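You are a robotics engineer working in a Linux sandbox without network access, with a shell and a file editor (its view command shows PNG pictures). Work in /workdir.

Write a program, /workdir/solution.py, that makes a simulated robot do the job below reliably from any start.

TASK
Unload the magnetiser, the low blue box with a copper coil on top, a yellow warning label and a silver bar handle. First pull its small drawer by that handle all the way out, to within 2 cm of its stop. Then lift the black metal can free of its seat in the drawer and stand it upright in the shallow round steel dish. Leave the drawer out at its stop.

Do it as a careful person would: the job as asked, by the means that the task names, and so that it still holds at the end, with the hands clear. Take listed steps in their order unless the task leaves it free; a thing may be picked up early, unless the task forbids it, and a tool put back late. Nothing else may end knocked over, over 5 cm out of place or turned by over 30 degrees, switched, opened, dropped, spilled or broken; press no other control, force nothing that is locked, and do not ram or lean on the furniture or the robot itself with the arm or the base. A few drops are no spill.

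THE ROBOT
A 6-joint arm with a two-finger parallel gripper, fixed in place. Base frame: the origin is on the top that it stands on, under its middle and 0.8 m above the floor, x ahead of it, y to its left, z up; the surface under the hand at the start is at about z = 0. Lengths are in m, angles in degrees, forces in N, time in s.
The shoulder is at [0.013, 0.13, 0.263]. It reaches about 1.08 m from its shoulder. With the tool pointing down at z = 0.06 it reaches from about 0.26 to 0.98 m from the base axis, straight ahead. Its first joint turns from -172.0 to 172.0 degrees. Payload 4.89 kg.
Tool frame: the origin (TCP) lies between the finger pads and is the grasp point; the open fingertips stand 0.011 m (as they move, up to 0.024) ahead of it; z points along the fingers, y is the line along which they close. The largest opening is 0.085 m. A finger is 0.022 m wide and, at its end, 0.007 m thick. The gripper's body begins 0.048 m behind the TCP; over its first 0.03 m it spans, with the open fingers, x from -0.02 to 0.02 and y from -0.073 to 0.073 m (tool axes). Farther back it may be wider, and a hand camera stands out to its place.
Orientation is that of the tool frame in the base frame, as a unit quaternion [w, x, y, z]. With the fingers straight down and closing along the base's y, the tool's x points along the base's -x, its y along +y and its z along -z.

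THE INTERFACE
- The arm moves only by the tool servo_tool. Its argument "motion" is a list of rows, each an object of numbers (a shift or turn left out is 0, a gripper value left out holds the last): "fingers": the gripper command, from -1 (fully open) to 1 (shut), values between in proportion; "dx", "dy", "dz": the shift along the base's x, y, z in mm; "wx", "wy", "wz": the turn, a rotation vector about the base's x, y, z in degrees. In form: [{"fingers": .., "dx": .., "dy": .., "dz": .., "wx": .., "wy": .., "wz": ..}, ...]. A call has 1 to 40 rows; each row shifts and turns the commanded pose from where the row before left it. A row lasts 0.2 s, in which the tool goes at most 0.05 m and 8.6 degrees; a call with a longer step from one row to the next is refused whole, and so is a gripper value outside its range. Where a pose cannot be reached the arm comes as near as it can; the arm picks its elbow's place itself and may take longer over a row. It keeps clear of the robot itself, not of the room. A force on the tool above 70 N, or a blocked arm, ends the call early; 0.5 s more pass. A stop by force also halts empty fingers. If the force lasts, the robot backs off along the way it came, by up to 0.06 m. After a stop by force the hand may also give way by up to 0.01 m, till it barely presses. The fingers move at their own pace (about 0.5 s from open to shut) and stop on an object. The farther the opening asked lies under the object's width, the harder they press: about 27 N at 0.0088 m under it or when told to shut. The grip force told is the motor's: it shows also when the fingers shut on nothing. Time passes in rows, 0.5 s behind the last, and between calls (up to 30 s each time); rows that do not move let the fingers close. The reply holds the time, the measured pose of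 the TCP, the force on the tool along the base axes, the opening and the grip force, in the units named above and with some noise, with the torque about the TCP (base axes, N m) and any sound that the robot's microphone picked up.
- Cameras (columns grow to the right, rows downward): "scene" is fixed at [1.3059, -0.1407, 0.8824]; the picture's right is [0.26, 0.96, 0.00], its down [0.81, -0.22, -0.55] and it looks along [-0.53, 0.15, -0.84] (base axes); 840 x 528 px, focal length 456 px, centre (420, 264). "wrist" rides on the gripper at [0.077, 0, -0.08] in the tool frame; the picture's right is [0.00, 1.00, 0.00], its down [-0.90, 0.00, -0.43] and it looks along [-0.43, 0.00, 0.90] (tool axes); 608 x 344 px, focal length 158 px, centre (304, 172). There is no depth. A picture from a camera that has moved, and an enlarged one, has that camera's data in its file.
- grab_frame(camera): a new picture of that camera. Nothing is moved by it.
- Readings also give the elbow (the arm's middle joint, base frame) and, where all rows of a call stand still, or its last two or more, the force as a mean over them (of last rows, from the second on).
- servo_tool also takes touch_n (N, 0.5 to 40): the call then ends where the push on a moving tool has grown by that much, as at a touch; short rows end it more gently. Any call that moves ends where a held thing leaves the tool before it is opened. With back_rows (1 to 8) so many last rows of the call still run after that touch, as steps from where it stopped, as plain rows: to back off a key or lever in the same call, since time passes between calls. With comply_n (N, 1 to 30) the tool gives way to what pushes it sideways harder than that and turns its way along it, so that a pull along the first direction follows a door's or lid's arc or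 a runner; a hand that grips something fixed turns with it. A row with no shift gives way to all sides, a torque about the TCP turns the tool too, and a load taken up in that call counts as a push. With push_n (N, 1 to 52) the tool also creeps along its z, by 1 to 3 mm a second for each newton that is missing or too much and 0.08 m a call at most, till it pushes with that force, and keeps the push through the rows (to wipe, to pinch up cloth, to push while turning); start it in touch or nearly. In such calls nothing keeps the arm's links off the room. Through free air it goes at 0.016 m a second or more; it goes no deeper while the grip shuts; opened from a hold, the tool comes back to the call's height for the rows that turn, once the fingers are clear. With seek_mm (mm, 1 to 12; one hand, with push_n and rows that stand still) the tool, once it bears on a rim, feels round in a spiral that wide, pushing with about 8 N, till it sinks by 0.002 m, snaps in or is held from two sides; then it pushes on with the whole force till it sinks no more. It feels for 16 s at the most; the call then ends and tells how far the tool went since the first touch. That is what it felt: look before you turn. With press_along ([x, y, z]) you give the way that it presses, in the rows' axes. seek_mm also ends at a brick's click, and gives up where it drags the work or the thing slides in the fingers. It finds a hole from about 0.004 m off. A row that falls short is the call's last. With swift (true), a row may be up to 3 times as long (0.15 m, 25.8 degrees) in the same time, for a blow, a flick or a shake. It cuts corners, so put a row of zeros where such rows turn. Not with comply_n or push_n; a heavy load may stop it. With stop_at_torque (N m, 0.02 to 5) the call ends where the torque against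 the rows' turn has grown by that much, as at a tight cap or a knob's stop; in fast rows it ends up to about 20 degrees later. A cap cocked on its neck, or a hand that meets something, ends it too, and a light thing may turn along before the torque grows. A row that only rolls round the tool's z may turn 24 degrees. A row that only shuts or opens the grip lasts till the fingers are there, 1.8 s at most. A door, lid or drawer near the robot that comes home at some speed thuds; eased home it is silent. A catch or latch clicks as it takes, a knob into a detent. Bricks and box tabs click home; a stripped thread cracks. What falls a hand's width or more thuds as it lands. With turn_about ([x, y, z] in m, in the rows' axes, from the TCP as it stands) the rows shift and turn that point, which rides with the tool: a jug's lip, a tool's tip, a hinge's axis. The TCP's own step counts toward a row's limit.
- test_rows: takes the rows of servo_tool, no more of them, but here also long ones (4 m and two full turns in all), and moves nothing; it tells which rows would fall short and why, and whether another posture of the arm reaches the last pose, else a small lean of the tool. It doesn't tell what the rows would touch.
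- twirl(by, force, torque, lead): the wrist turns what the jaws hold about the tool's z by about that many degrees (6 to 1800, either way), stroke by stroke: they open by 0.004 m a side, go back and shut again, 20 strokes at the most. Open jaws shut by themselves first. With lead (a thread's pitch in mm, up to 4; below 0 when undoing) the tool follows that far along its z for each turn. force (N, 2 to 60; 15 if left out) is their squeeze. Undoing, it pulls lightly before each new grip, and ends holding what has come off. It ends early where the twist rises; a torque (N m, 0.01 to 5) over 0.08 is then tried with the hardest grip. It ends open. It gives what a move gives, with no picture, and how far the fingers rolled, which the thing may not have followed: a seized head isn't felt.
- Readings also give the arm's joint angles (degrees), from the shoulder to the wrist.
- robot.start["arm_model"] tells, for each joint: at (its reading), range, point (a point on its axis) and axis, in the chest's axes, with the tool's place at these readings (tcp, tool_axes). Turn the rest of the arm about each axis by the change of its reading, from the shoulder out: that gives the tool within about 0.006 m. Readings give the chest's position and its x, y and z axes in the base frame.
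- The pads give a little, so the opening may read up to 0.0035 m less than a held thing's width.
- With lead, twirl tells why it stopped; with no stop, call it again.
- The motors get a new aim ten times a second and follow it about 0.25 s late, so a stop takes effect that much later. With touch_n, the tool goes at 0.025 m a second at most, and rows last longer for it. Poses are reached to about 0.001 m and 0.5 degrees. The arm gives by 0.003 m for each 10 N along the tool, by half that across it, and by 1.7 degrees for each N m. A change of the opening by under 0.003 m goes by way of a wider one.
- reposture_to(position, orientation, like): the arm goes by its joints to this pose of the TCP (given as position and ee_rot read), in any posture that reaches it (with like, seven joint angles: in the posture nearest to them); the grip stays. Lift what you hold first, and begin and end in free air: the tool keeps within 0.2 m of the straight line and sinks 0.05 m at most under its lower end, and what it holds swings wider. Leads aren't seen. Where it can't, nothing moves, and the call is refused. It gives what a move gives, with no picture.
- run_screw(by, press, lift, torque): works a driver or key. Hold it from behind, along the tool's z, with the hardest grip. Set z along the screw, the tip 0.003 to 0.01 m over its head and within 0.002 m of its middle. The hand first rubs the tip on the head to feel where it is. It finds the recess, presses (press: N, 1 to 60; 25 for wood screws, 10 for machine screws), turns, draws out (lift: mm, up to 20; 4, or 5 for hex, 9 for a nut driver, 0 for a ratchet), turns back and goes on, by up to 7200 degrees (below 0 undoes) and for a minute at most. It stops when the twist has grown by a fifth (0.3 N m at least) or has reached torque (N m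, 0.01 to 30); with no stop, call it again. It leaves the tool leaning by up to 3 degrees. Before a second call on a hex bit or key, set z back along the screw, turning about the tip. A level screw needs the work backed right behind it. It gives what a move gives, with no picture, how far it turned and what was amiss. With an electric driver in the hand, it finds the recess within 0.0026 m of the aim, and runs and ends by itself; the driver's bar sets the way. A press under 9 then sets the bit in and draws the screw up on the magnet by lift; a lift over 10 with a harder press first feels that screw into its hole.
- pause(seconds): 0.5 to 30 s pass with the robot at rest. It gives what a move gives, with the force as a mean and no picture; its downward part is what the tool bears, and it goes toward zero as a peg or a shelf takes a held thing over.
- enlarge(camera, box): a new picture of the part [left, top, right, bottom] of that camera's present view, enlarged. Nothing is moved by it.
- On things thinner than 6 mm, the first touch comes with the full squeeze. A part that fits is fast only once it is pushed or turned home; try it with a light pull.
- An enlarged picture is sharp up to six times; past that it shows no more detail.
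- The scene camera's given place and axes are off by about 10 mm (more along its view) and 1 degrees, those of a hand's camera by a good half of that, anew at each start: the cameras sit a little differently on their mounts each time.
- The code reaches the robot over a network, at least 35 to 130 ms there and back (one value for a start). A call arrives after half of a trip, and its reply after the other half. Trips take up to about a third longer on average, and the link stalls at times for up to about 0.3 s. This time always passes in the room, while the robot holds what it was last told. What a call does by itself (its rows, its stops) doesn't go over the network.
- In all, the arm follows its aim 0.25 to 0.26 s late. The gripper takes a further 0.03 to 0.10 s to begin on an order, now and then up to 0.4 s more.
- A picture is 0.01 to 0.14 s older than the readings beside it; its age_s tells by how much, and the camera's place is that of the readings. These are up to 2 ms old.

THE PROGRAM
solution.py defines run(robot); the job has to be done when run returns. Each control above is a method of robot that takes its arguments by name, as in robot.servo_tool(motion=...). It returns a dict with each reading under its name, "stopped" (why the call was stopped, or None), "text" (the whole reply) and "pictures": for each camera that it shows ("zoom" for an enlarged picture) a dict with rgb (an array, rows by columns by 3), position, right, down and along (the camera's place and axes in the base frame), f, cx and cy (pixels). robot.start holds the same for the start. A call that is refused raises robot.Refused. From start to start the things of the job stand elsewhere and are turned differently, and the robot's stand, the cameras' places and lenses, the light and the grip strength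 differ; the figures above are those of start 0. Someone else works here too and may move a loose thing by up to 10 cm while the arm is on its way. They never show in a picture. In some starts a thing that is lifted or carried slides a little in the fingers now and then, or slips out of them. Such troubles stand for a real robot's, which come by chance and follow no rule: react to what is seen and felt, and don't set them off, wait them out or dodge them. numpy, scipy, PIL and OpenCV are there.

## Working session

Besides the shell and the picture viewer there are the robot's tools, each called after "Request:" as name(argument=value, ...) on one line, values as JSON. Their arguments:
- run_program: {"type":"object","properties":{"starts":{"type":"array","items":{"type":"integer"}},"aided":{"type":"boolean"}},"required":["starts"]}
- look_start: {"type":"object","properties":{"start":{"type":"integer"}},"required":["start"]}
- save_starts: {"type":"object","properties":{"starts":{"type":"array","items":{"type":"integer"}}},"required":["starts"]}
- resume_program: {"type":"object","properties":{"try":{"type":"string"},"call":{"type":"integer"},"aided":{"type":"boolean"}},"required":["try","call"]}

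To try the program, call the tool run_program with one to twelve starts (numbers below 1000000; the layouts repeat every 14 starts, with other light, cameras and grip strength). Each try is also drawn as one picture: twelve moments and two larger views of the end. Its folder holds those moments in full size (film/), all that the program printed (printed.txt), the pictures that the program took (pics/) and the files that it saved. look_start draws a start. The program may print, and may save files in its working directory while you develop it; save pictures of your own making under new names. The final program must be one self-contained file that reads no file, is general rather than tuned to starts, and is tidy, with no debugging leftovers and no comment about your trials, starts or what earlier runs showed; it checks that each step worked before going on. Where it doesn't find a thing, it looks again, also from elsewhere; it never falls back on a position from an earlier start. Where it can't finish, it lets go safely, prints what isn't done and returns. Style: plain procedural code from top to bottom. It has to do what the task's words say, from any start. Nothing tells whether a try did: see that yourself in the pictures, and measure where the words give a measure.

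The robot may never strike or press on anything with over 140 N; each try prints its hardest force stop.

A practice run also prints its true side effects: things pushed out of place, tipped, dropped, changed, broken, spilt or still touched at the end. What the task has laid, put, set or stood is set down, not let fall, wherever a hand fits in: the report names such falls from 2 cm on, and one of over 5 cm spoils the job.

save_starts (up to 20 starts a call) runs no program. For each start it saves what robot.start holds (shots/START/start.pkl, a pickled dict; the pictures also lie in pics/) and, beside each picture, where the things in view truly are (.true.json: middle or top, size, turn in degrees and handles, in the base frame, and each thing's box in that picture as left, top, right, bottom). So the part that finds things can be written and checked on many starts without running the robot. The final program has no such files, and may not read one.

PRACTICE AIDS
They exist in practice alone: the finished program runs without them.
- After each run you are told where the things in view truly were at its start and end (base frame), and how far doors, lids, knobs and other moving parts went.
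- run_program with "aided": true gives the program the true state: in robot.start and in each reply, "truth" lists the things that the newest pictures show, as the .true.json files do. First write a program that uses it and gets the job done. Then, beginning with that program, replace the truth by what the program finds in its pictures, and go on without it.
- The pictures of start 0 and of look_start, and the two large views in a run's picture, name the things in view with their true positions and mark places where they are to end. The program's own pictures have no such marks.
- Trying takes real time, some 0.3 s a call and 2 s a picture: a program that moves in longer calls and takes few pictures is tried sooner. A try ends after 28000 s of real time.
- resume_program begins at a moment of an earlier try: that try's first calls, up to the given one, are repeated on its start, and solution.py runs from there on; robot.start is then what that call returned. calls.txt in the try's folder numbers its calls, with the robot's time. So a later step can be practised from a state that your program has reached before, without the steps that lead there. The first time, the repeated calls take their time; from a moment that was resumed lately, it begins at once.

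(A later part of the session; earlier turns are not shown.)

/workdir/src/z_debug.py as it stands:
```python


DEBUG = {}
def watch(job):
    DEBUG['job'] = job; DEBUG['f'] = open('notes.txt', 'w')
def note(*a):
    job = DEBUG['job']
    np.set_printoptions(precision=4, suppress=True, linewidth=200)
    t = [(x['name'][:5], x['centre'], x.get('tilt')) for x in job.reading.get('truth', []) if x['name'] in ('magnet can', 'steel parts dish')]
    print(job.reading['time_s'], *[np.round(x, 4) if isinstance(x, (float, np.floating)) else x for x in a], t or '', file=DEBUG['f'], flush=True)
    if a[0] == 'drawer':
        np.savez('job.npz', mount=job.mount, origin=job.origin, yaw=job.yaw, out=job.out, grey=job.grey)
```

```bash
cd /workdir; ls; ls src dev runs; wc -l src/*; cat dev/build.sh
```

```text
dev
pics
runs
shots
solution.py
src
start0
dev:
a.png
build.sh
geo.py
hand.py
lib.py
m.py
mont.py
pr.sh
sc0.png
sc12.png
sc4.png
sc8.png
stage1.py
t_cal.py
t_find.py
t_model.py
t_plan.py
t_show.py
wr.png

runs:
002_start12
003_start0
004_start13
005_start0
005_start12
006_start1
006_start10
006_start11
006_start13
006_start2
006_start3
006_start4
006_start5
006_start6
006_start7
006_start8
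006_start9

src:
a_head.py
b_geo.py
b_move.py
c_cam.py
d_find.py
e_job.py
z_debug.py
   55 src/a_head.py
  156 src/b_geo.py
   65 src/b_move.py
  200 src/c_cam.py
  176 src/d_find.py
  282 src/e_job.py
   12 src/z_debug.py
  946 total
cd /workdir; cat src/a_head.py src/b_geo.py src/b_move.py src/c_cam.py src/d_find.py src/e_job.py src/z_debug.py > solution.py; python3 -m pyflakes solution.py 2>/dev/null; python3 -c "import ast;ast.parse(open('solution.py').read())"
```

```bash
cd /workdir; cat src/a_head.py src/b_geo.py src/b_move.py
```

```text
"""Unload the magnetiser: pull its drawer out to the stop, then stand the can in the steel dish.

Everything is found with the hand camera. The warning label gives the magnetiser's place and,
seen from several sides, the camera's mount error. Grasps and routes are chosen for clearance.
Lengths are in m and angles in degrees. A pose is [x, y, z, heading, lean, side]: the tool points
down, leans toward its heading (camera on the low side) and tips sideways to the left.
"""
from itertools import product
from types import SimpleNamespace

import cv2
import numpy as np
from scipy import ndimage
from scipy.optimize import least_squares
from scipy.spatial.transform import Rotation as Rot

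UP = np.array([0.0, 0.0, 1.0])
DOWNWARD = Rot.from_euler("y", 180, degrees=True)
OPENING = 0.085
TRAVEL_HEIGHT = 0.37

CAN_RADIUS, CAN_HEIGHT = 0.0302, 0.085
CAN_OPENING = 0.078
HOVER = 0.07
DISH_RADIUS, DISH_HEIGHT, DISH_FLOOR = 0.0742, 0.042, 0.014

# The magnetiser's own frame has its origin on the bench under the label of the shut drawer,
# x to the right as one faces it and y into the machine. A solid is a box (x, y, z ranges)
# grown sideways by a radius.
LABEL_SIZE, LABEL_HEIGHT = (0.070, 0.028), 0.1245
BAR = np.array([0.0, -0.036, 0.0725])
SEAT = np.array([0.0, 0.107, 0.030])
PLINTH = ((-0.11, 0.42), (-0.018, 0.27), (0.0, 0.012), 0.0)
TRAY = ((-0.069, 0.069), (0.009, 0.228), (0.018, 0.030), 0.0)
FIXED_SOLIDS = [
    PLINTH,
    ((-0.083, 0.083), (0.009, 0.22), (0.144, 0.156), 0.0),   # housing roof
    ((-0.083, -0.072), (0.009, 0.22), (0.0, 0.156), 0.0),    # housing walls
    ((0.072, 0.083), (0.009, 0.22), (0.0, 0.156), 0.0),
    ((0.0, 0.0), (0.105, 0.105), (0.156, 0.23), 0.064),      # coil
    ((0.0, 0.15), (0.085, 0.135), (0.156, 0.21), 0.0),       # leads
    ((0.15, 0.39), (0.043, 0.26), (0.0, 0.278), 0.0),        # control box
    ((0.17, 0.365), (0.008, 0.043), (0.055, 0.175), 0.0),    # its knobs and buttons
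]
DRAWER_SOLIDS = [
    TRAY,
    ((-0.083, 0.083), (0.0, 0.009), (0.014, 0.153), 0.0),    # front plate
    ((-0.046, 0.046), (-0.042, 0.0), (0.066, 0.079), 0.0),   # handle
]


class NotDone(Exception):
    """A step could not be finished."""


# ---------------------------------------------------------------- poses, shapes and clearance

def rotation_of(poses):
    return Rot.from_euler("ZYX", np.asarray(poses)[..., 3:] * [1, -1, 1], degrees=True) * DOWNWARD


def pose_of(position, rotation):
    return np.append(position, (rotation * DOWNWARD.inv()).as_euler("ZYX", degrees=True) * [1, -1, 1])


def shifted(poses, shift):
    moved = np.array(poses, float)
    moved[..., :3] += shift
    return moved


def backed(poses, distance):
    """The poses drawn back along the tool."""
    return shifted(poses, -distance * rotation_of(poses).apply(UP))


def along_path(waypoints, step, turn):
    """Poses along straight lines through the waypoints, at most `step` and about `turn` apart."""
    poses = [np.array(waypoints[0], float)]
    for start, end in zip(waypoints, waypoints[1:]):
        change = np.array(end) - start
        count = int(np.ceil(max(np.linalg.norm(change[:3]) / step, np.abs(change[3:]).sum() / turn)))
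        poses += [start + change * k / count for k in range(1, count + 1)]
    return np.array(poses)


def from_machine(job, points, out=0.0):
    """Base coordinates of points of the magnetiser, or of its drawer drawn `out`."""
    return job.origin + Rot.from_euler("z", job.yaw, degrees=True).apply(np.asarray(points) - [0.0, out, 0.0])


def to_machine(job, points):
    return (points - job.origin) @ Rot.from_euler("z", job.yaw, degrees=True).as_matrix()


def finger_boxes(width):
    """Boxes (x, y, z ranges in the tool frame) round the fingers, their links and the palm."""
    inner, ahead = width / 2, 0.013 * (1 - (width / OPENING) ** 2)
    one_side = [((-0.011, 0.011), (inner, inner + 0.009), (-0.028 + ahead, 0.011 + ahead)),
                ((-0.017, 0.017), (inner - 0.004, inner + 0.032), (-0.048, -0.027 + ahead)),
                ((-0.020, 0.020), (0.0, 0.058 + 0.4 * inner), (-0.098, -0.048))]
    return one_side + [(x, (-y[1], -y[0]), z) for x, y, z in one_side]


def box_corners(box):
    return np.array(list(product(*box)))


def box_surface(box, spacing):
    ticks = [np.linspace(low, high, int(np.ceil((high - low) / spacing)) + 1) for low, high in box]
    points = np.array(list(product(*ticks)))
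    return points[np.isclose(points[..., None], np.array(box)).any(axis=(1, 2))]


def hand_points(width):
    """Points on the fingers, the gripper's housing, the camera and the plug opposite to it."""
    boxes = finger_boxes(width) + [((-0.030, 0.030), (-0.042, 0.042), (-0.105, -0.075)),
                                   ((0.062, 0.100), (-0.022, 0.022), (-0.122, -0.080)),
                                   ((0.035, 0.062), (-0.012, 0.012), (-0.127, -0.100)),
                                   ((-0.057, -0.035), (-0.018, 0.018), (-0.125, -0.085))]
    return np.vstack([box_surface(box, 0.01) for box in boxes])


def can_axes(cans):
    """Cans are rows of x, y, z of the middle, heading and tilt of the axis."""
    heading, tilt = np.radians(cans[:, 3]), np.radians(cans[:, 4])
    return np.column_stack([np.sin(tilt) * np.cos(heading), np.sin(tilt) * np.sin(heading), np.cos(tilt)])


def can_points(middle, axis, below=0.0):
    """Points on a can's wall, lengthened at its foot by `below`."""
    across = np.linalg.svd(axis[None])[2][1:]
    angle = np.linspace(0, 2 * np.pi, 20, endpoint=False)
    ring = CAN_RADIUS * np.column_stack([np.cos(angle), np.sin(angle)]) @ across
    return np.vstack([middle + ring + h * axis for h in np.linspace(-CAN_HEIGHT / 2 - below, CAN_HEIGHT / 2, 10)])


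def arm_measures(start):
    """The arm's dimensions, from the model that the robot gives of itself."""
    model = start["arm_model"]
    points, axes = np.array(model["point"]) + start["chest position"], np.array(model["axis"])
    tcp = np.array(model["tcp"]) + start["chest position"]
    return SimpleNamespace(shoulder=np.append(points[0, :2], points[1, 2]),
                           upper=np.linalg.norm(np.cross(points[3] - points[1], axes[1])),
                           fore=np.linalg.norm(np.cross(points[4] - points[3], axes[1])),
                           aside=(points[5] - points[0]) @ axes[1],
                           wrist=(points[5] - points[6]) @ axes[5],
                           tool=(tcp - points[5]) @ axes[6])


def arm_posture(arm, poses):
    """Whether the arm reaches each pose in its working posture, and balls that enclose it there."""
    axes = rotation_of(poses).as_matrix()
    x, z = axes[:, :, 0], axes[:, :, 2]
    hub = poses[:, :3] - arm.tool * z
    flat = (hub - arm.shoulder)[:, :2]
    swing = np.arctan2(flat[:, 1], flat[:, 0]) - np.arcsin(np.minimum(arm.aside / np.linalg.norm(flat, axis=1), 1))
    left = np.column_stack([-np.sin(swing), np.cos(swing), 0 * swing])
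    back = np.cross(left, z)
    bend = np.linalg.norm(back, axis=1)
    back /= np.maximum(bend, 1e-6)[:, None]
    roll = np.degrees(np.arctan2((np.cross(back, x) * z).sum(axis=1), (back * x).sum(axis=1)))
    wrist = hub + arm.wrist * back
    stretch = np.linalg.norm(wrist - arm.aside * left - arm.shoulder, axis=1)
    reached = (stretch < 0.99 * (arm.upper + arm.fore)) & (stretch > 0.25) & (np.abs(roll) < 168) & (bend > 0.4)
    balls = [(hub + d * z, 0.04) for d in (-0.03, 0.0, 0.03, 0.06, 0.09, 0.115)]
    balls += [(hub + d * back, 0.045) for d in (0.05, 0.1, 0.125)]
    balls += [(wrist - d * left, 0.05) for d in (0.05, 0.1, 0.15)]
    return reached, np.stack([centre for centre, _ in balls], axis=1), np.array([r for _, r in balls])


def solids_now(job):
    """Everything known to stand on the bench, in the magnetiser's frame."""
    solids = FIXED_SOLIDS + [(x, (y[0] - job.out, y[1] - job.out), z, r) for x, y, z, r in DRAWER_SOLIDS]
    if job.dish is not None:
        x, y, z = to_machine(job, job.dish)
        solids.append(((x, x), (y, y), (0.0, z), DISH_RADIUS))
    return solids


def can_solids(job, can):
    """Solids that cover a can at rest."""
    axis = can_axes(can[None])[0]
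    middles = to_machine(job, can[:3] + np.outer([-0.025, 0.0, 0.025], axis))
    return [((x, x), (y, y), (0.0, z + (0.018 if axis[2] > 0.9 else CAN_RADIUS)), CAN_RADIUS + 0.003)
            for x, y, z in middles]


def distance_to(solids, points):
    """How far points of the magnetiser's frame are from the solids and the bench (below 0: inside)."""
    px, py, pz = np.moveaxis(points.astype(np.float32), -1, 0)
    nearest = pz.copy()
    for x, y, z, radius in solids:
        dx, dy, dz = (np.maximum(np.float32(r[0]) - p, p - np.float32(r[1])) for r, p in ((x, px), (y, py), (z, pz)))
        flat = np.sqrt(np.maximum(dx, 0) ** 2 + np.maximum(dy, 0) ** 2) + np.minimum(np.maximum(dx, dy), 0) - radius
        outside = np.sqrt(np.maximum(flat, 0) ** 2 + np.maximum(dz, 0) ** 2)
        nearest = np.minimum(nearest, outside + np.minimum(np.maximum(flat, dz), 0))
    return nearest


def clearance(job, poses, points, solids):
    """Room round the arm and the points that ride with the tool, per pose; -1 out of reach."""
    reached, centres, radii = arm_posture(job.arm, poses)
    room = np.full(len(poses), -1.0)
    if reached.any():
        placed = poses[reached, None, :3] + points @ rotation_of(poses[reached]).as_matrix().transpose(0, 2, 1)
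        room[reached] = np.minimum(distance_to(solids, to_machine(job, placed)).min(axis=1),
                                   (distance_to(solids, to_machine(job, centres[reached])) - radii).min(axis=1))
    return room


# ---------------------------------------------------------------- moving

def tool_pose(job):
    w, x, y, z = job.reading["ee_rot"]
    return pose_of(job.reading["position"], Rot.from_quat([x, y, z, w]))


def move(job, waypoints, step=0.04, touch=None):
    """Go through the waypoints, `step` per row. True if nothing stopped the tool on its way."""
    poses = along_path([tool_pose(job)] + list(waypoints), step, min(7.5, 250 * step))
    rotations = rotation_of(poses)
    turns = (rotations[1:] * rotations[:-1].inv()).as_rotvec(degrees=True)
    rows = [dict(zip(("dx", "dy", "dz", "wx", "wy", "wz"), values))
            for values in np.hstack([np.diff(poses[:, :3], axis=0) * 1000, turns]).tolist()] + [{}, {}]
    options = {"touch_n": touch} if touch else {}
    for first in range(0, len(rows), 40):
        job.reading = job.robot.servo_tool(motion=rows[first:first + 40], **options)
        if job.reading["stopped"]:
            return False
    return True


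def set_fingers(job, width):
    """Ask for an opening (0 grips) and return the one that is reached."""
    job.reading = job.robot.servo_tool(motion=[{"fingers": 1.0 - 2.0 * width / OPENING}, {}])
    return job.reading["grip_width"]


def find_route(job, start, goal, points, solids):
    """Waypoints of the lowest route that keeps clear of the solids, or None."""
    ends = clearance(job, np.array([start, goal]), points, solids)
    if ends[1] < 0:
        return None
    best, best_spare = None, -0.008
    for rise, raised, turned in product((0.0, 0.03, 0.06, 0.1, 0.15, 0.2, 0.26), ((1, 1, 1), (1, 1, 0), (0, 1, 1)),
                                        ((0, 0.5, 1), (0, 0, 1), (0, 0, 0), (1, 1, 1), (0, 1, 1))):
        height = max(start[2], goal[2]) + rise
        way = np.array([start, start, start, (start + goal) / 2, goal, goal, goal])
        way[1:6, 2] = np.where(np.repeat(raised, (2, 1, 2)), height, way[1:6, 2])
        way[2:5, 3:] = start[3:] + np.outer(turned, goal[3:] - start[3:])
        poses = along_path(way, 0.015, 7.5)
        from_ends = np.linalg.norm(poses[:, None, :3] - [start[:3], goal[:3]], axis=2)
        needed = np.minimum(0.02, (np.maximum(ends, -0.005) - 0.002 + 0.1 * from_ends).min(axis=1))
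        if height > TRAVEL_HEIGHT + 0.05 or not arm_posture(job.arm, poses)[0][1:].all():
            continue
        room = clearance(job, poses, points, solids)
        spare = (room - needed)[1:].min(initial=0.0)
        if spare > best_spare and room[1:].min(initial=1.0) > min(ends.min(), 0.005) - 0.002:
            best, best_spare = way[1:], spare
            if spare >= 0:
                break
    return best


def travel(job, goal):
    """Go to a pose by a clear route. False if there is none or the tool was stopped on it."""
    points, solids = hand_points(job.reading["grip_width"]), solids_now(job)
    if job.held is not None:
        points = np.vstack([points, job.held])
    elif job.can is not None:
        solids += can_solids(job, job.can)
    route = find_route(job, tool_pose(job), np.array(goal, float), points, solids)
    return route is not None and move(job, route, 0.04 if job.held is None else 0.025)
```

```bash
cd /workdir; cat src/c_cam.py src/d_find.py
```

```text
# ---------------------------------------------------------------- pictures

def camera_of(picture, mount):
    """The picture's camera, corrected by the mount error (shift and turn in the camera's axes)."""
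    axes = np.column_stack([picture["right"], picture["down"], picture["along"]])
    return {"place": np.array(picture["position"]) + axes @ mount[:3],
            "axes": axes @ Rot.from_rotvec(mount[3:]).as_matrix(),
            "f": picture["f"], "centre": np.array([picture["cx"], picture["cy"]]) - 0.5,
            "rgb": picture["rgb"]}


def project(cam, points):
    local = (np.asarray(points) - cam["place"]) @ cam["axes"]
    return cam["centre"] + cam["f"] * local[..., :2] / np.maximum(local[..., 2:], 1e-4)


def sample(image, pixels, outside=np.nan):
    """Values of a one-channel image at sub-pixel places."""
    return ndimage.map_coordinates(image, [pixels[..., 1], pixels[..., 0]], order=1, cval=outside)


def channels(rgb):
    return np.moveaxis(rgb.astype(np.float32), -1, 0)


def look(job, target=None, reach=0.0):
    """A hand camera picture: the whole view, or enlarged to show `reach` around a target point."""
    if target is None:
        return job.robot.grab_frame(camera="wrist")["pictures"]["wrist"]
    first, pose = camera_of(job.robot.start["pictures"]["wrist"], job.mount), tool_pose(job)
    turn = rotation_of(pose) * rotation_of(job.first_pose).inv()
    cam = dict(first, place=pose[:3] + turn.apply(first["place"] - job.first_pose[:3]),
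               axes=turn.as_matrix() @ first["axes"])
    size = np.array(cam["rgb"].shape[1::-1], float)
    depth = max((target - cam["place"]) @ cam["axes"][:, 2], 0.02)
    half = size / 2 * np.clip(2 * cam["f"] * reach / depth / size[1], 1 / 6, 1)
    middle = np.clip(project(cam, target), half, size - half)
    box = np.concatenate([middle - half, middle + half]).round().astype(int).tolist()
    return job.robot.enlarge(camera="wrist", box=box)["pictures"]["zoom"]


# ---------------------------------------------------------------- finding the magnetiser

def is_yellow(rgb):
    r, g, b = channels(rgb)
    return (np.minimum(r, g) - b > 0.3 * np.maximum(r, g) + 8) & (g > 0.65 * r) & (g < 1.25 * r)


def is_blue(rgb):
    r, g, b = channels(rgb)
    return (b > 1.2 * r + 3) & (b > 1.08 * g)


def label_blobs(rgb):
    """Outlines of the yellow patches that lie on blue, the largest first."""
    yellow = cv2.morphologyEx(is_yellow(rgb).astype(np.uint8), cv2.MORPH_CLOSE, np.ones((3, 3)))
    blue = is_blue(rgb)
    hulls = [cv2.convexHull(c) for c in cv2.findContours(yellow, cv2.RETR_EXTERNAL, cv2.CHAIN_APPROX_NONE)[0]]
    found = []
    for hull in sorted(hulls, key=cv2.contourArea, reverse=True)[:30]:
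        inside = cv2.fillConvexPoly(np.zeros_like(yellow), hull, 1)
        ring = cv2.dilate(inside, np.ones((9, 9))) > cv2.dilate(inside, np.ones((5, 5)))
        if inside.sum() >= 12 and blue[ring].mean() > 0.6:
            found.append(hull[:, 0].astype(float))
    return found


def label_corners(rgb):
    """The four corners of the warning label in an enlarged picture, or None."""
    blobs = label_blobs(rgb)
    if not blobs:
        return None
    hull = blobs[0].astype(np.float32)
    for slack in (0.01, 0.02, 0.03, 0.05):
        quad = cv2.approxPolyDP(hull, slack * cv2.arcLength(hull, True), True)[:, 0].astype(float)
        if len(quad) == 4:
            break
    else:
        return None
    r, _, b = channels(rgb)
    warmth = ndimage.gaussian_filter(r - b, 0.7)
    offsets = np.arange(-3, 5.01, 0.25)
    for _ in range(2):
        lines = []
        for a, c in zip(quad, np.roll(quad, -1, axis=0)):
            normal = np.array([c[1] - a[1], a[0] - c[0]]) / np.linalg.norm(c - a)
            normal *= np.sign(normal @ (a - quad.mean(axis=0)))
            along = a + np.linspace(0.12, 0.88, 30)[:, None] * (c - a)
            profiles = sample(warmth, along[:, None] + offsets[:, None] * normal)
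            if np.isnan(profiles).any():
                return None
            fall = np.maximum(-np.gradient(profiles, axis=1), 0)
            fall = np.maximum(fall - 0.6 * fall.max(axis=1, keepdims=True), 0) + 1e-9
            edge = along + (fall @ offsets / fall.sum(axis=1))[:, None] * normal
            dx, dy, x, y = cv2.fitLine(edge.astype(np.float32), cv2.DIST_HUBER, 0.5, 0.01, 0.01)[:, 0]
            lines.append(np.array([dy, -dx, dx * y - dy * x], float))
        meets = np.cross(np.roll(lines, 1, axis=0), lines)
        quad = meets[:, :2] / meets[:, 2:]
    return quad


def label_model(label):
    """Corners of the label from its middle, turn (radians), width and height."""
    across = np.array([np.cos(label[3]), np.sin(label[3]), 0.0]) * label[4]
    return label[:3] + np.array([[-1, -1], [1, -1], [1, 1], [-1, 1]]) / 2 @ np.array([across, UP * label[5]])


def label_from_one_view(cam, corners):
    """The upright label of known size that explains the corners, or None."""
    rays = np.column_stack([(corners - cam["centre"]) / cam["f"], np.ones(4)]) @ cam["axes"].T
    sight = rays.mean(axis=0)
    guess = np.append(cam["place"] + 0.35 * sight, np.arctan2(-sight[0], sight[1]))
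    if cv2.contourArea(corners.astype(np.float32), oriented=True) > 0:
        corners = corners[::-1]
    fits = [least_squares(lambda p, k=k: (project(cam, label_model(np.append(p, LABEL_SIZE)))
                                          - np.roll(corners, k, axis=0)).ravel(), guess, x_scale=0.1)
            for k in range(4)]
    best = min(fits, key=lambda fit: fit.cost)
    if np.abs(best.fun).max() > 0.04 * np.ptp(corners, axis=0).max() or not 0.08 < best.x[2] < 0.17:
        return None
    return np.append(best.x, LABEL_SIZE)


def search_label(job):
    """Look over the bench from one place after another for the yellow label on the blue drawer."""
    move(job, [shifted(tool_pose(job), UP * max(TRAVEL_HEIGHT - tool_pose(job)[2], 0.001))])
    for x, y, lean, side in ((0.60, -0.15, 0, 25), (0.75, -0.20, 0, 25), (0.45, -0.30, 15, 20),
                             (0.50, 0.10, 20, 0), (0.60, 0.15, 0, -25)):
        move(job, [[x, y, TRAVEL_HEIGHT, 0, lean, side]])
        cam = camera_of(look(job), job.mount)
        for blob in label_blobs(cam["rgb"])[:4]:
            ray = cam["axes"] @ np.append((blob.mean(axis=0) - cam["centre"]) / cam["f"], 1.0)
            zoom = camera_of(look(job, cam["place"] + ray, np.ptp(blob, axis=0).max() / cam["f"]), job.mount)
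            corners = label_corners(zoom["rgb"])
            label = None if corners is None else label_from_one_view(zoom, corners)
            if label is not None:
                return label
    return None


def fit_label_and_mount(label, views):
    """The label's pose and size and the camera's mount error that agree best with all views."""
    def misfit(p):
        errors = []
        for picture, corners in views:
            cam = camera_of(picture, p[6:])
            errors.append((project(cam, label_model(p[:6])) - corners).ravel() / cam["f"] / 0.001)
        return np.concatenate(errors + [p[6:9] / 0.01, p[9:] / 0.02, (p[4:6] - LABEL_SIZE) / 0.001])

    fit = least_squares(misfit, np.append(label, np.zeros(6)), x_scale=0.01, loss="soft_l1")
    return fit.x[:6], fit.x[6:], np.sqrt(np.mean(fit.fun ** 2))


def place_magnetiser(job, label):
    job.origin, job.yaw = label[:3] - UP * LABEL_HEIGHT, np.degrees(label[3])


def locate_magnetiser(job):
    """View the label from several sides to place the machine and to calibrate the hand camera."""
    for _ in range(2):
        label = search_label(job)
        if label is None:
            continue
        place_magnetiser(job, label)
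        views = []
        for heading, lean, side, distance in ((-65, -31, 17, 0.19), (0, 0, 25, 0.25), (-30, 0, 55, 0.17),
                                              (83, 44, 10, 0.17), (0, 0, 40, 0.14)):
            if not travel(job, backed(np.append(label[:3], [job.yaw + heading, lean, side]), distance)):
                continue
            picture = look(job, label[:3], 0.06)
            corners = label_corners(picture["rgb"])
            if corners is not None:
                expected = project(camera_of(picture, job.mount), label_model(label))
                expected += corners.mean(axis=0) - expected.mean(axis=0)
                orders = [np.roll(corners[::way], k, axis=0) for way in (1, -1) for k in range(4)]
                views.append((picture, min(orders, key=lambda order: np.abs(order - expected).sum())))
        if len(views) >= 4:
            label, mount, misfit = fit_label_and_mount(label, views)
            if misfit < 2.0:
                job.mount = mount
                place_magnetiser(job, label)
                return
    raise NotDone("the magnetiser was not found")


def measure_drawer(job):
    """How far the drawer stands out, by its label."""
    label = from_machine(job, UP * LABEL_HEIGHT, job.out)
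    for heading, side, distance in ((0, 35, 0.17), (25, 45, 0.21), (-20, 25, 0.26)):
        if travel(job, backed(np.append(label, [job.yaw + heading, 0, side]), distance)):
            cam = camera_of(look(job, label, 0.5 * distance), job.mount)
            corners = label_corners(cam["rgb"])
            seen = None if corners is None else label_from_one_view(cam, corners)
            if seen is not None:
                sight = to_machine(job, seen[:3]) - to_machine(job, cam["place"])
                eye = to_machine(job, cam["place"])
                return -(eye[1] + sight[1] * (LABEL_HEIGHT - eye[2]) / sight[2])
    raise NotDone("the drawer's label is out of sight")


# ---------------------------------------------------------------- finding the can and the dish

def view(job, target=None, reach=0.0):
    """A corrected camera with maps of lightness and tint, blank where the hand and its load are."""
    cam = camera_of(look(job, target, reach), job.mount)
    pose = tool_pose(job)
    hidden = np.zeros(cam["rgb"].shape[:2], np.uint8)
    parts = [box_corners(box) for box in finger_boxes(job.reading["grip_width"])]
    for part in parts + ([] if job.held is None else [job.held]):
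        pixels = np.clip(project(cam, pose[:3] + rotation_of(pose).apply(part)), -3e4, 3e4).astype(np.int32)
        cv2.fillConvexPoly(hidden, cv2.convexHull(pixels), 1)
    smooth = channels(cv2.GaussianBlur(cam["rgb"] / job.grey, (0, 0), 0.8))
    r, g, b = np.log(np.where(hidden, np.nan, smooth) + 12.0)
    return dict(cam, light=np.maximum(np.maximum(r, g), b), green=g - (r + b) / 2, warm=r - b)


def spots_in_view(cam, height, spacing):
    """A grid of points at a height, as far as the camera sees them and the arm might reach them."""
    x, y = np.meshgrid(np.arange(-1.3, 1.3, spacing), np.arange(-1.3, 1.3, spacing))
    spots = np.column_stack([x.ravel(), y.ravel(), np.full(x.size, height)])
    near = (np.hypot(x, y).ravel() < 1.3) & (np.linalg.norm(spots - cam["place"], axis=1) < 0.7)
    return spots[near & np.isfinite(sample(cam["light"], project(cam, spots)))]


def outline_mean(values, pixels):
    """Mean along outlines, weighted by their length in the picture; hidden stretches count as 0."""
    weights = np.linalg.norm(np.gradient(pixels, axis=-2), axis=-1) + 1e-9
    axes = tuple(range(1, values.ndim))
    return (np.nan_to_num(values) * weights).sum(axis=axes) / weights.sum(axis=axes)


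def can_outline(cam, middles, axes, grow):
    """Pixels along the two ends and the two sides of the silhouette of cans enlarged by `grow`."""
    radius, half = CAN_RADIUS + grow, CAN_HEIGHT / 2 + grow
    to_camera = cam["place"] - middles
    above = (to_camera * axes).sum(axis=1, keepdims=True)
    aside = np.linalg.norm(to_camera - above * axes, axis=1, keepdims=True) + 1e-9
    front = (to_camera - above * axes) / aside
    side = np.cross(axes, front)
    tangent = np.arccos(np.minimum(CAN_RADIUS / aside, 1.0))
    t = np.linspace(-1, 1, 14)[None]
    ends = [np.where(end * above > CAN_HEIGHT / 2, np.pi + t * (np.pi - tangent), t * tangent) for end in (-1, 1)]
    angle = np.stack(ends + [tangent + 0 * t, -tangent + 0 * t], axis=1)[..., None]
    level = np.stack([0 * t - 1, 0 * t + 1, t, t], axis=1)[..., None]
    middles, axes, front, side = (v[:, None, None] for v in (middles, axes, front, side))
    return project(cam, middles + half * level * axes + radius * (np.cos(angle) * front + np.sin(angle) * side))


def can_score(cams, cans, gap):
    """Near 1 where the pictures are black just inside a can's outline and lighter just outside."""
    total = 0.0
    for cam in cams:
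        inner, outer = (can_outline(cam, cans[:, :3], can_axes(cans), grow) for grow in (-gap, gap))
        light, green, warm = (sample(cam[name], inner) for name in ("light", "green", "warm"))
        lighter = sample(cam["light"], outer) - light
        tint = np.hypot(sample(cam["green"], outer), sample(cam["warm"], outer)) - np.hypot(green, warm)
        black = np.clip((np.log(115.0) - light) / 0.4, 0, 1) * np.clip((0.4 - np.hypot(green, warm)) / 0.2, 0, 1)
        total = total + outline_mean(np.tanh(lighter / 0.7 + tint / 0.25) * black, inner)
    return total / len(cams)


def dish_score(cams, dishes, gap):
    """Near 1 where the pictures are grey just inside a dish's rim and green just outside."""
    angle = np.linspace(0, 2 * np.pi, 72, endpoint=False)
    ring = np.column_stack([np.cos(angle), np.sin(angle), 0 * angle])
    total = 0.0
    for cam in cams:
        inner, outer = (project(cam, dishes[:, None] + (DISH_RADIUS + grow) * ring) for grow in (-gap, gap))
        inside, outside = sample(cam["green"], inner), sample(cam["green"], outer)
        grey = np.clip((0.12 - np.abs(inside)) / 0.06, 0, 1)
        total = total + outline_mean(np.tanh((outside - inside) / 0.08) * grey, inner)
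    return total / len(cams)


def best_fit(score, cams, guesses, steps):
    """The best of the guesses, refined on ever finer grids (a step of 0 keeps a value), and its score."""
    if len(guesses) == 0:
        return None, 0.0
    grid = np.stack(np.meshgrid(*[np.arange(-2, 3) * s if s else [0.0] for s in steps]), -1).reshape(-1, len(steps))
    best = guesses[np.argmax(score(cams, guesses, 0.007))]
    for scale, gap in ((1.0, 0.005), (0.5, 0.003), (0.25, 0.002), (0.125, 0.0015)):
        tries = best + grid * scale
        best = tries[np.argmax(score(cams, tries, gap))]
    return best, score(cams, best[None], 0.003)[0]


def dish_in_view(job, guess=None):
    """The middle of the dish's rim as seen from where the hand is, or None."""
    height = job.origin[2] + DISH_HEIGHT
    cam = view(job)
    spots = spots_in_view(cam, height, 0.008)
    if guess is not None:
        spots = spots[np.linalg.norm(spots - guess, axis=1) < 0.16]
    dish, score = best_fit(dish_score, [cam], spots, (0.004, 0.004, 0))
    if score < 0.25:
        return None
    cam = view(job, dish, 0.11)
    dish, score = best_fit(dish_score, [cam], dish[None], (0.004, 0.004, 0))
    note('dish', dish, score)
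    if score < 0.42:
        return None
    if job.held is None and job.can is None:
        pixels = project(cam, dish + box_surface(((-0.04, 0.04), (-0.04, 0.04), (0.0, 0.0)), 0.005))
        steel = np.array([np.nanmedian(sample(channel, pixels)) for channel in channels(cam["rgb"])])
        job.grey = np.clip(np.nan_to_num(steel / steel.mean(), nan=1.0), 0.8, 1.2)
    return dish


def bench_lookouts(job):
    """Poses from which the hand camera sees the bench in front of the machines."""
    return [np.append(from_machine(job, [x, y, 0.30]), [job.yaw + heading, lean, 0.0])
            for x, y, heading, lean in ((0.21, -0.17, 0, 10), (0.31, -0.15, 0, 20), (0.10, -0.28, 20, 10),
                                        (-0.08, -0.22, 0, 0), (0.25, -0.30, 60, 15), (0.05, -0.12, -90, 0))]


def locate_dish(job):
    for pose in bench_lookouts(job):
        dish = dish_in_view(job) if travel(job, pose) else None
        if dish is not None:
            job.dish = dish
            return
    raise NotDone("the steel dish was not found")


def ground_under(job, points):
    """Height of what a thing would rest on at these places: bench, plinth, tray or dish."""
    local = to_machine(job, points)
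    height = np.zeros(len(points))
    for (x, y, z, _), out in ((PLINTH, 0.0), (TRAY, job.out)):
        over = (x[0] < local[:, 0]) & (local[:, 0] < x[1]) & (y[0] < local[:, 1] + out) & (local[:, 1] + out < y[1])
        height[over] = z[1]
    height[np.linalg.norm((points - job.dish)[:, :2], axis=1) < DISH_RADIUS - 0.02] = DISH_FLOOR
    return job.origin[2] + height


def can_in_view(job, cam):
    """The standing can that best explains a picture, and its score."""
    spots = spots_in_view(cam, job.origin[2] + 0.06, 0.007)
    spots[:, 2] = ground_under(job, spots) + CAN_HEIGHT / 2
    spots = spots[distance_to(solids_now(job)[:-1], to_machine(job, spots)) > CAN_RADIUS - 0.01]
    spots = spots[sample(cam["light"], project(cam, spots)) < np.log(100.0)]
    return best_fit(can_score, [cam], np.column_stack([spots, np.zeros((len(spots), 2))]), (0.004, 0.004, 0, 0, 0))


def can_lookouts(job, place):
    """Poses from which the hand camera sees a place aslant from above."""
    return [np.append(place[:2], [job.origin[2] + height, job.yaw + heading, lean, 0.0])
            - np.append(back * np.array([np.cos(np.radians(job.yaw + heading)), np.sin(np.radians(job.yaw + heading))]), np.zeros(4))
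            for height, heading, lean, back in ((0.25, 0, 20, 0.04), (0.20, 8, 35, 0.09), (0.27, 45, 15, 0.06), (0.27, -10, 20, 0.14))]


def locate_can(job, place):
    """Find the can, first near a place, then anywhere on the bench, and confirm it from a second side."""
    job.can = None
    for number, pose in enumerate(can_lookouts(job, place)[:2] + bench_lookouts(job)):
        if not travel(job, pose):
            continue
        first = view(job, place, 0.12) if number == 0 else view(job)
        can, score = can_in_view(job, first)
        note('can1', can, score)
        if score < 0.3:
            continue
        job.can, cams = can, [first]
        for other in can_lookouts(job, can):
            if np.linalg.norm(other[:3] - pose[:3]) > 0.04 and travel(job, other):
                cams.append(view(job, can[:3], 0.09))
                break
        can, score = best_fit(can_score, cams, can[None], (0.003, 0.003, 0, 0, 0))
        note('can2', can, score, len(cams))
        if len(cams) == 2 and score > 0.42:
            job.can = can
            return
        job.can = None
    raise NotDone("the can was not found")
```

```bash
cd /workdir; cat src/e_job.py src/z_debug.py
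```

```text
# ---------------------------------------------------------------- the drawer

def holds_bar(job):
    return 0.005 < job.reading["grip_width"] < 0.016


def pull_to_stop(job):
    """With the bar in hand, pull until the drawer stops and try the stop with a firmer pull."""
    outward = from_machine(job, [0.0, -1.0, 0.0]) - job.origin
    start = tool_pose(job)
    if move(job, [shifted(start, 0.26 * outward)], 0.005, touch=12):
        return False
    for _ in range(4):
        before = tool_pose(job)
        stopped = not move(job, [shifted(before, 0.06 * outward)], 0.003, touch=16)
        if not holds_bar(job):
            return False
        if stopped and (tool_pose(job) - before)[:3] @ outward < 0.003:
            return True
    return False


def open_drawer(job):
    for _ in range(3):
        grasp = backed(np.append(from_machine(job, BAR, job.out), [job.yaw, 0, 35]), 0.002)
        set_fingers(job, 0.028)
        if not travel(job, backed(grasp, 0.06)):
            raise NotDone("there is no clear way to the drawer's handle")
        at_stop = False
        if move(job, [grasp], 0.005, touch=8):
            set_fingers(job, 0.0)
            at_stop = holds_bar(job) and pull_to_stop(job)
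            pulled = job.out + to_machine(job, grasp[:3])[1] - to_machine(job, tool_pose(job)[:3])[1]
            job.out = pulled if holds_bar(job) else job.out
            set_fingers(job, 0.028)
        move(job, [backed(tool_pose(job), 0.07)], 0.02)
        seen = measure_drawer(job)
        note('drawer', at_stop, job.out, seen)
        if at_stop and abs(seen - job.out) < 0.006 and seen > 0.05:
            return
        job.out = seen
    raise NotDone("the drawer is not out at its stop")


# ---------------------------------------------------------------- the can

def room_to_enter(job, poses, width, solids):
    """Per pose, the room on the better way in (along the tool or from above), and where it begins."""
    points = hand_points(width)
    room = np.tile(clearance(job, poses, points, solids), (2, 1))
    entries = np.array([backed(poses, 0.07), shifted(poses, 0.07 * UP)])
    for way, part in product(range(2), (0.25, 0.5, 0.75, 1.0)):
        open_yet = room[way] > 0.002
        if open_yet.any():
            between = (poses + part * (entries[way] - poses))[open_yet]
            room[way, open_yet] = np.minimum(room[way, open_yet], clearance(job, between, points, solids))
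    return room.max(axis=0), entries[room.argmax(axis=0), np.arange(len(poses))]


def grasp_options(job):
    """Grasps across the can below its open end: poses, ways in, room, and the lean and depth on the can."""
    can = job.can
    headings = np.arange(-172.5, 180, 7.5) if can[4] < 10 else (can[3] + np.array([0.0, 180.0])) % 360 - 180
    heading, lean, depth = np.array(list(product(headings, np.arange(-50, 51, 5), (0.030, 0.022)))).T
    places = can[:3] + np.outer(CAN_HEIGHT / 2 - depth, can_axes(can[None])[0])
    poses = np.column_stack([places, heading, lean - can[4] * np.cos(np.radians(heading - can[3])), 0 * lean])
    room, entries = room_to_enter(job, poses, CAN_OPENING, solids_now(job))
    keep = (room > 0.003) & (np.abs(poses[:, 4]) < 60)
    return SimpleNamespace(poses=poses[keep], entries=entries[keep], room=room[keep], lean=lean[keep], depth=depth[keep])


def release_options(job, spots, lean, depth):
    """Poses that stand the can, held at that lean and depth, on the spots; their ways out and their merit."""
    poses = np.array([np.append(spot + UP * (CAN_HEIGHT - depth), [heading, lean, 0.0])
                      for spot in spots for heading in np.arange(-172.5, 180, 7.5)])
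    room, exits = room_to_enter(job, poses, CAN_OPENING, solids_now(job))
    room = np.minimum(room, clearance(job, shifted(poses, HOVER * UP), hand_points(2 * CAN_RADIUS), solids_now(job)))
    merit = np.minimum(room, 0.015) - 0.25 * np.linalg.norm(poses[:, :2] - spots[0][:2], axis=1)
    return poses, exits, np.where(room > 0.006, merit, -np.inf)


def dish_spots(job):
    """Where the can may stand in the dish: in the middle, or a little toward the robot."""
    inward = np.append((job.arm.shoulder - job.dish)[:2], 0.0)
    floor = job.dish + UP * (DISH_FLOOR - DISH_HEIGHT)
    return [floor + d * inward / np.linalg.norm(inward) for d in (0.0, 0.01, 0.018)]


def bench_spots(job):
    """Free places before the control box where the can may stand while the hand takes a new hold."""
    spots = from_machine(job, list(product((0.21, 0.26, 0.31), (-0.10, -0.15))))
    free = [spot for spot in spots if np.linalg.norm((spot - job.dish)[:2]) > DISH_RADIUS + CAN_RADIUS + 0.025]
    return free[:2]


def choose_grasp(job, options, spots, least_room):
    """The index of the roomiest grasp from which the can can be stood on one of the spots, or None."""
    best, best_merit = None, -np.inf
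    usable = options.room > least_room
    for lean, depth in sorted(set(zip(options.lean[usable], options.depth[usable]))):
        mine = np.flatnonzero(usable & (options.lean == lean) & (options.depth == depth))
        own = 1.5 * np.minimum(options.room[mine], 0.016) + 0.3 * depth
        if not spots or own.max() + 0.015 < best_merit:
            continue
        poses, _, merit = release_options(job, spots, lean, depth)
        total = own[:, None] + merit - 2e-5 * np.abs(options.poses[mine, 3, None] - poses[:, 3])
        if total.max() > best_merit:
            best, best_merit = mine[total.max(axis=1).argmax()], total.max()
    return best


def holds_can(job):
    return abs(job.reading["grip_width"] - 2 * CAN_RADIUS) < 0.007


def lift_clear(job):
    """Lift the can off its seat, then on upward by the way with the most room."""
    off_seat = shifted(tool_pose(job), 0.012 * UP)
    points = np.vstack([hand_points(2 * CAN_RADIUS), job.held])
    ways = []
    for aside in ([0, 0, 0], [0, -0.012, 0], [0, 0.012, 0], [0.015, 0, 0], [-0.015, 0, 0]):
        clear = shifted(off_seat, from_machine(job, aside) - job.origin)
        ways += [[off_seat, clear, shifted(clear, 0.04 * UP)], [off_seat, clear, shifted(backed(clear, 0.03), 0.02 * UP)]]
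    rooms = [clearance(job, along_path(way, 0.008, 5), points, solids_now(job)) for way in ways]
    merits = [room.min() + 0.5 * min(room[-1], 0.02) - 1e-4 * k for k, room in enumerate(rooms)]
    return move(job, ways[np.argmax(merits)], 0.005, touch=15)


def pick_can(job, grasp, entry):
    """Take the can and lift it. False if it was not where it had been seen or is not in the fingers."""
    set_fingers(job, CAN_OPENING)
    if not travel(job, entry):
        return False
    cam = view(job, job.can[:3], 0.12)
    there = can_score([cam], job.can[None], 0.004)[0]
    can, score = can_in_view(job, cam)
    note('recheck', there, can, score)
    if score > there + 0.2 and np.linalg.norm((can - job.can)[:2]) > 0.008:
        return False
    reached = move(job, [grasp], 0.004, touch=6)
    if reached:
        set_fingers(job, 0.0)
    note('grip', reached, job.reading['grip_width'])
    if not (reached and holds_can(job)):
        set_fingers(job, CAN_OPENING)
        move(job, [entry], 0.01)
        return False
    to_tool = rotation_of(grasp).inv()
    middle, axis = to_tool.apply(job.can[:3] - grasp[:3]), to_tool.apply(can_axes(job.can[None])[0])
    job.held, job.can = can_points(middle, axis), None
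    lifted = lift_clear(job)
    job.held = can_points(middle, axis, below=0.015)
    note('lifted', lifted, job.reading['grip_width'], job.reading.get('mean force'))
    return holds_can(job)


def choose_release(job, spots, lean, depth):
    """The best pose to stand the held can on one of the spots and the way out of it, or None."""
    if not spots:
        return None
    poses, exits, merit = release_options(job, spots, lean, depth)
    best = np.argmax(merit - 2e-5 * np.abs(poses[:, 3] - tool_pose(job)[3]))
    return (poses[best], exits[best]) if np.isfinite(merit[best]) else None


def watch_dish(job, hover):
    """With the can in hand, look for the dish from above it or, if the can hides it, from beside."""
    forward = np.array([np.cos(np.radians(hover[3])), np.sin(np.radians(hover[3])), 0.0])
    for shift in (0 * UP, 0.08 * forward + 0.03 * UP, 0.14 * forward + 0.07 * UP, -0.1 * forward + 0.1 * UP):
        dish = dish_in_view(job, job.dish) if travel(job, shifted(hover, shift)) else None
        if dish is not None or not holds_can(job):
            return dish
    return None


def set_down(job, release, way_out):
    """Lower the can until it stands, let go and draw the hand back. Returns where it stands."""
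    touched = not move(job, [shifted(release, -0.012 * UP)], 0.004, touch=3.5)
    note('setdown', touched, tool_pose(job) - release, job.reading['stopped'])
    spot = tool_pose(job)[:3]
    set_fingers(job, CAN_OPENING)
    job.held = None
    move(job, [tool_pose(job) + way_out - release], 0.015)
    return spot


def carry_can(job, lean, depth, to_dish):
    """Bring the held can to the dish, or to a spot for a new hold. Returns where it was left."""
    for _ in range(5):
        plan = choose_release(job, dish_spots(job), lean, depth) if to_dish else None
        to_dish = plan is not None
        plan = plan or choose_release(job, bench_spots(job), lean, depth)
        if plan is None:
            raise NotDone("there is no place within reach to stand the can")
        hover = shifted(plan[0], HOVER * UP)
        note('release', to_dish, plan[0])
        dish = watch_dish(job, hover) if to_dish else job.dish
        if not holds_can(job):
            break
        if dish is None:
            to_dish = False
            continue
        moved, job.dish = np.linalg.norm(dish - job.dish), dish
        if moved < 0.006 and travel(job, hover):
            return set_down(job, *plan)
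        if not holds_can(job):
            break
    else:
        raise NotDone("the can could not be brought over the dish")
    return after_slip(job)


def after_slip(job):
    """The can has left the fingers: rise clear of it. Returns where to look for it."""
    pose = tool_pose(job)
    note('SLIP', pose, job.reading['stopped'])
    job.held = None
    move(job, [shifted(pose, 0.06 * UP)], 0.02, touch=10)
    set_fingers(job, CAN_OPENING)
    job.reading = job.robot.pause(seconds=2.0)
    return np.append(pose[:2], job.origin[2] + 0.05)


def stands_in_dish(job):
    return job.can[4] < 10 and np.linalg.norm((job.can[:3] - job.dish)[:2]) < 0.036


def unload_can(job):
    place = from_machine(job, SEAT + UP * CAN_HEIGHT / 2, job.out)
    for _ in range(7):
        locate_dish(job)
        locate_can(job, place)
        if stands_in_dish(job):
            return
        options = grasp_options(job)
        for to_dish, least_room in ((True, 0.007), (False, 0.007), (True, 0.003), (False, 0.003)):
            choice = choose_grasp(job, options, dish_spots(job) if to_dish else bench_spots(job), least_room)
            if choice is not None:
                break
        else:
            raise NotDone("there is no room to grasp the can")
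        note('grasp', to_dish, options.poses[choice], options.entries[choice], options.room[choice], options.depth[choice])
        place = job.can[:3]
        if pick_can(job, options.poses[choice], options.entries[choice]):
            place = carry_can(job, options.lean[choice], options.depth[choice], to_dish)
            place[2] = job.origin[2] + 0.05
            job.can = np.append(place, [0.0, 0.0])
        elif job.held is not None:
            place = after_slip(job)
    raise NotDone("the can does not stand in the dish")


def stand_clear(job):
    """Put down whatever is still held and take the open hand up out of the way."""
    if job.held is not None and holds_can(job):
        move(job, [shifted(tool_pose(job), -tool_pose(job)[2] * UP)], 0.004, touch=3.5)
        set_fingers(job, CAN_OPENING)
        move(job, [backed(tool_pose(job), 0.07)], 0.015, touch=10)
    job.held = None
    if job.origin is not None:
        travel(job, np.append(from_machine(job, [0.05, -0.25, 0.33]), [job.yaw, 0, 0]))
    set_fingers(job, OPENING)


def run(robot):
    job = SimpleNamespace(robot=robot, reading=robot.start, arm=arm_measures(robot.start), mount=np.zeros(6),
                          grey=np.ones(3), origin=None, yaw=0.0, out=0.0, dish=None, can=None, held=None)
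    job.first_pose = tool_pose(job)
    watch(job)
    try:
        locate_magnetiser(job)
        open_drawer(job)
        unload_can(job)
        seen = measure_drawer(job)
        note('drawer', job.out, seen)
        if seen < job.out - 0.005:
            job.out = seen
            open_drawer(job)
        print("Done: the drawer is out at its stop and the can stands in the dish.")
    except (NotDone, robot.Refused) as reason:
        print(f"Not done: {reason}.")
    stand_clear(job)


DEBUG = {}
def watch(job):
    DEBUG['job'] = job; DEBUG['f'] = open('notes.txt', 'w')
def note(*a):
    job = DEBUG['job']
    np.set_printoptions(precision=4, suppress=True, linewidth=200)
    t = [(x['name'][:5], x['centre'], x.get('tilt')) for x in job.reading.get('truth', []) if x['name'] in ('magnet can', 'steel parts dish')]
    print(job.reading['time_s'], *[np.round(x, 4) if isinstance(x, (float, np.floating)) else x for x in a], t or '', file=DEBUG['f'], flush=True)
    if a[0] == 'drawer':
        np.savez('job.npz', mount=job.mount, origin=job.origin, yaw=job.yaw, out=job.out, grey=job.grey)
```

```bash
cd /workdir; sed -i 's/((-65, -31, 17, 0.19)/((-55, -30, 19, 0.19)/; s/(83, 44, 10, 0.17)/(76, 44, 10, 0.17)/' src/c_cam.py; bash dev/build.sh; grep -n "76, 44" solution.py
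```

```text
443:                                              (76, 44, 10, 0.17), (0, 0, 40, 0.14)):
```

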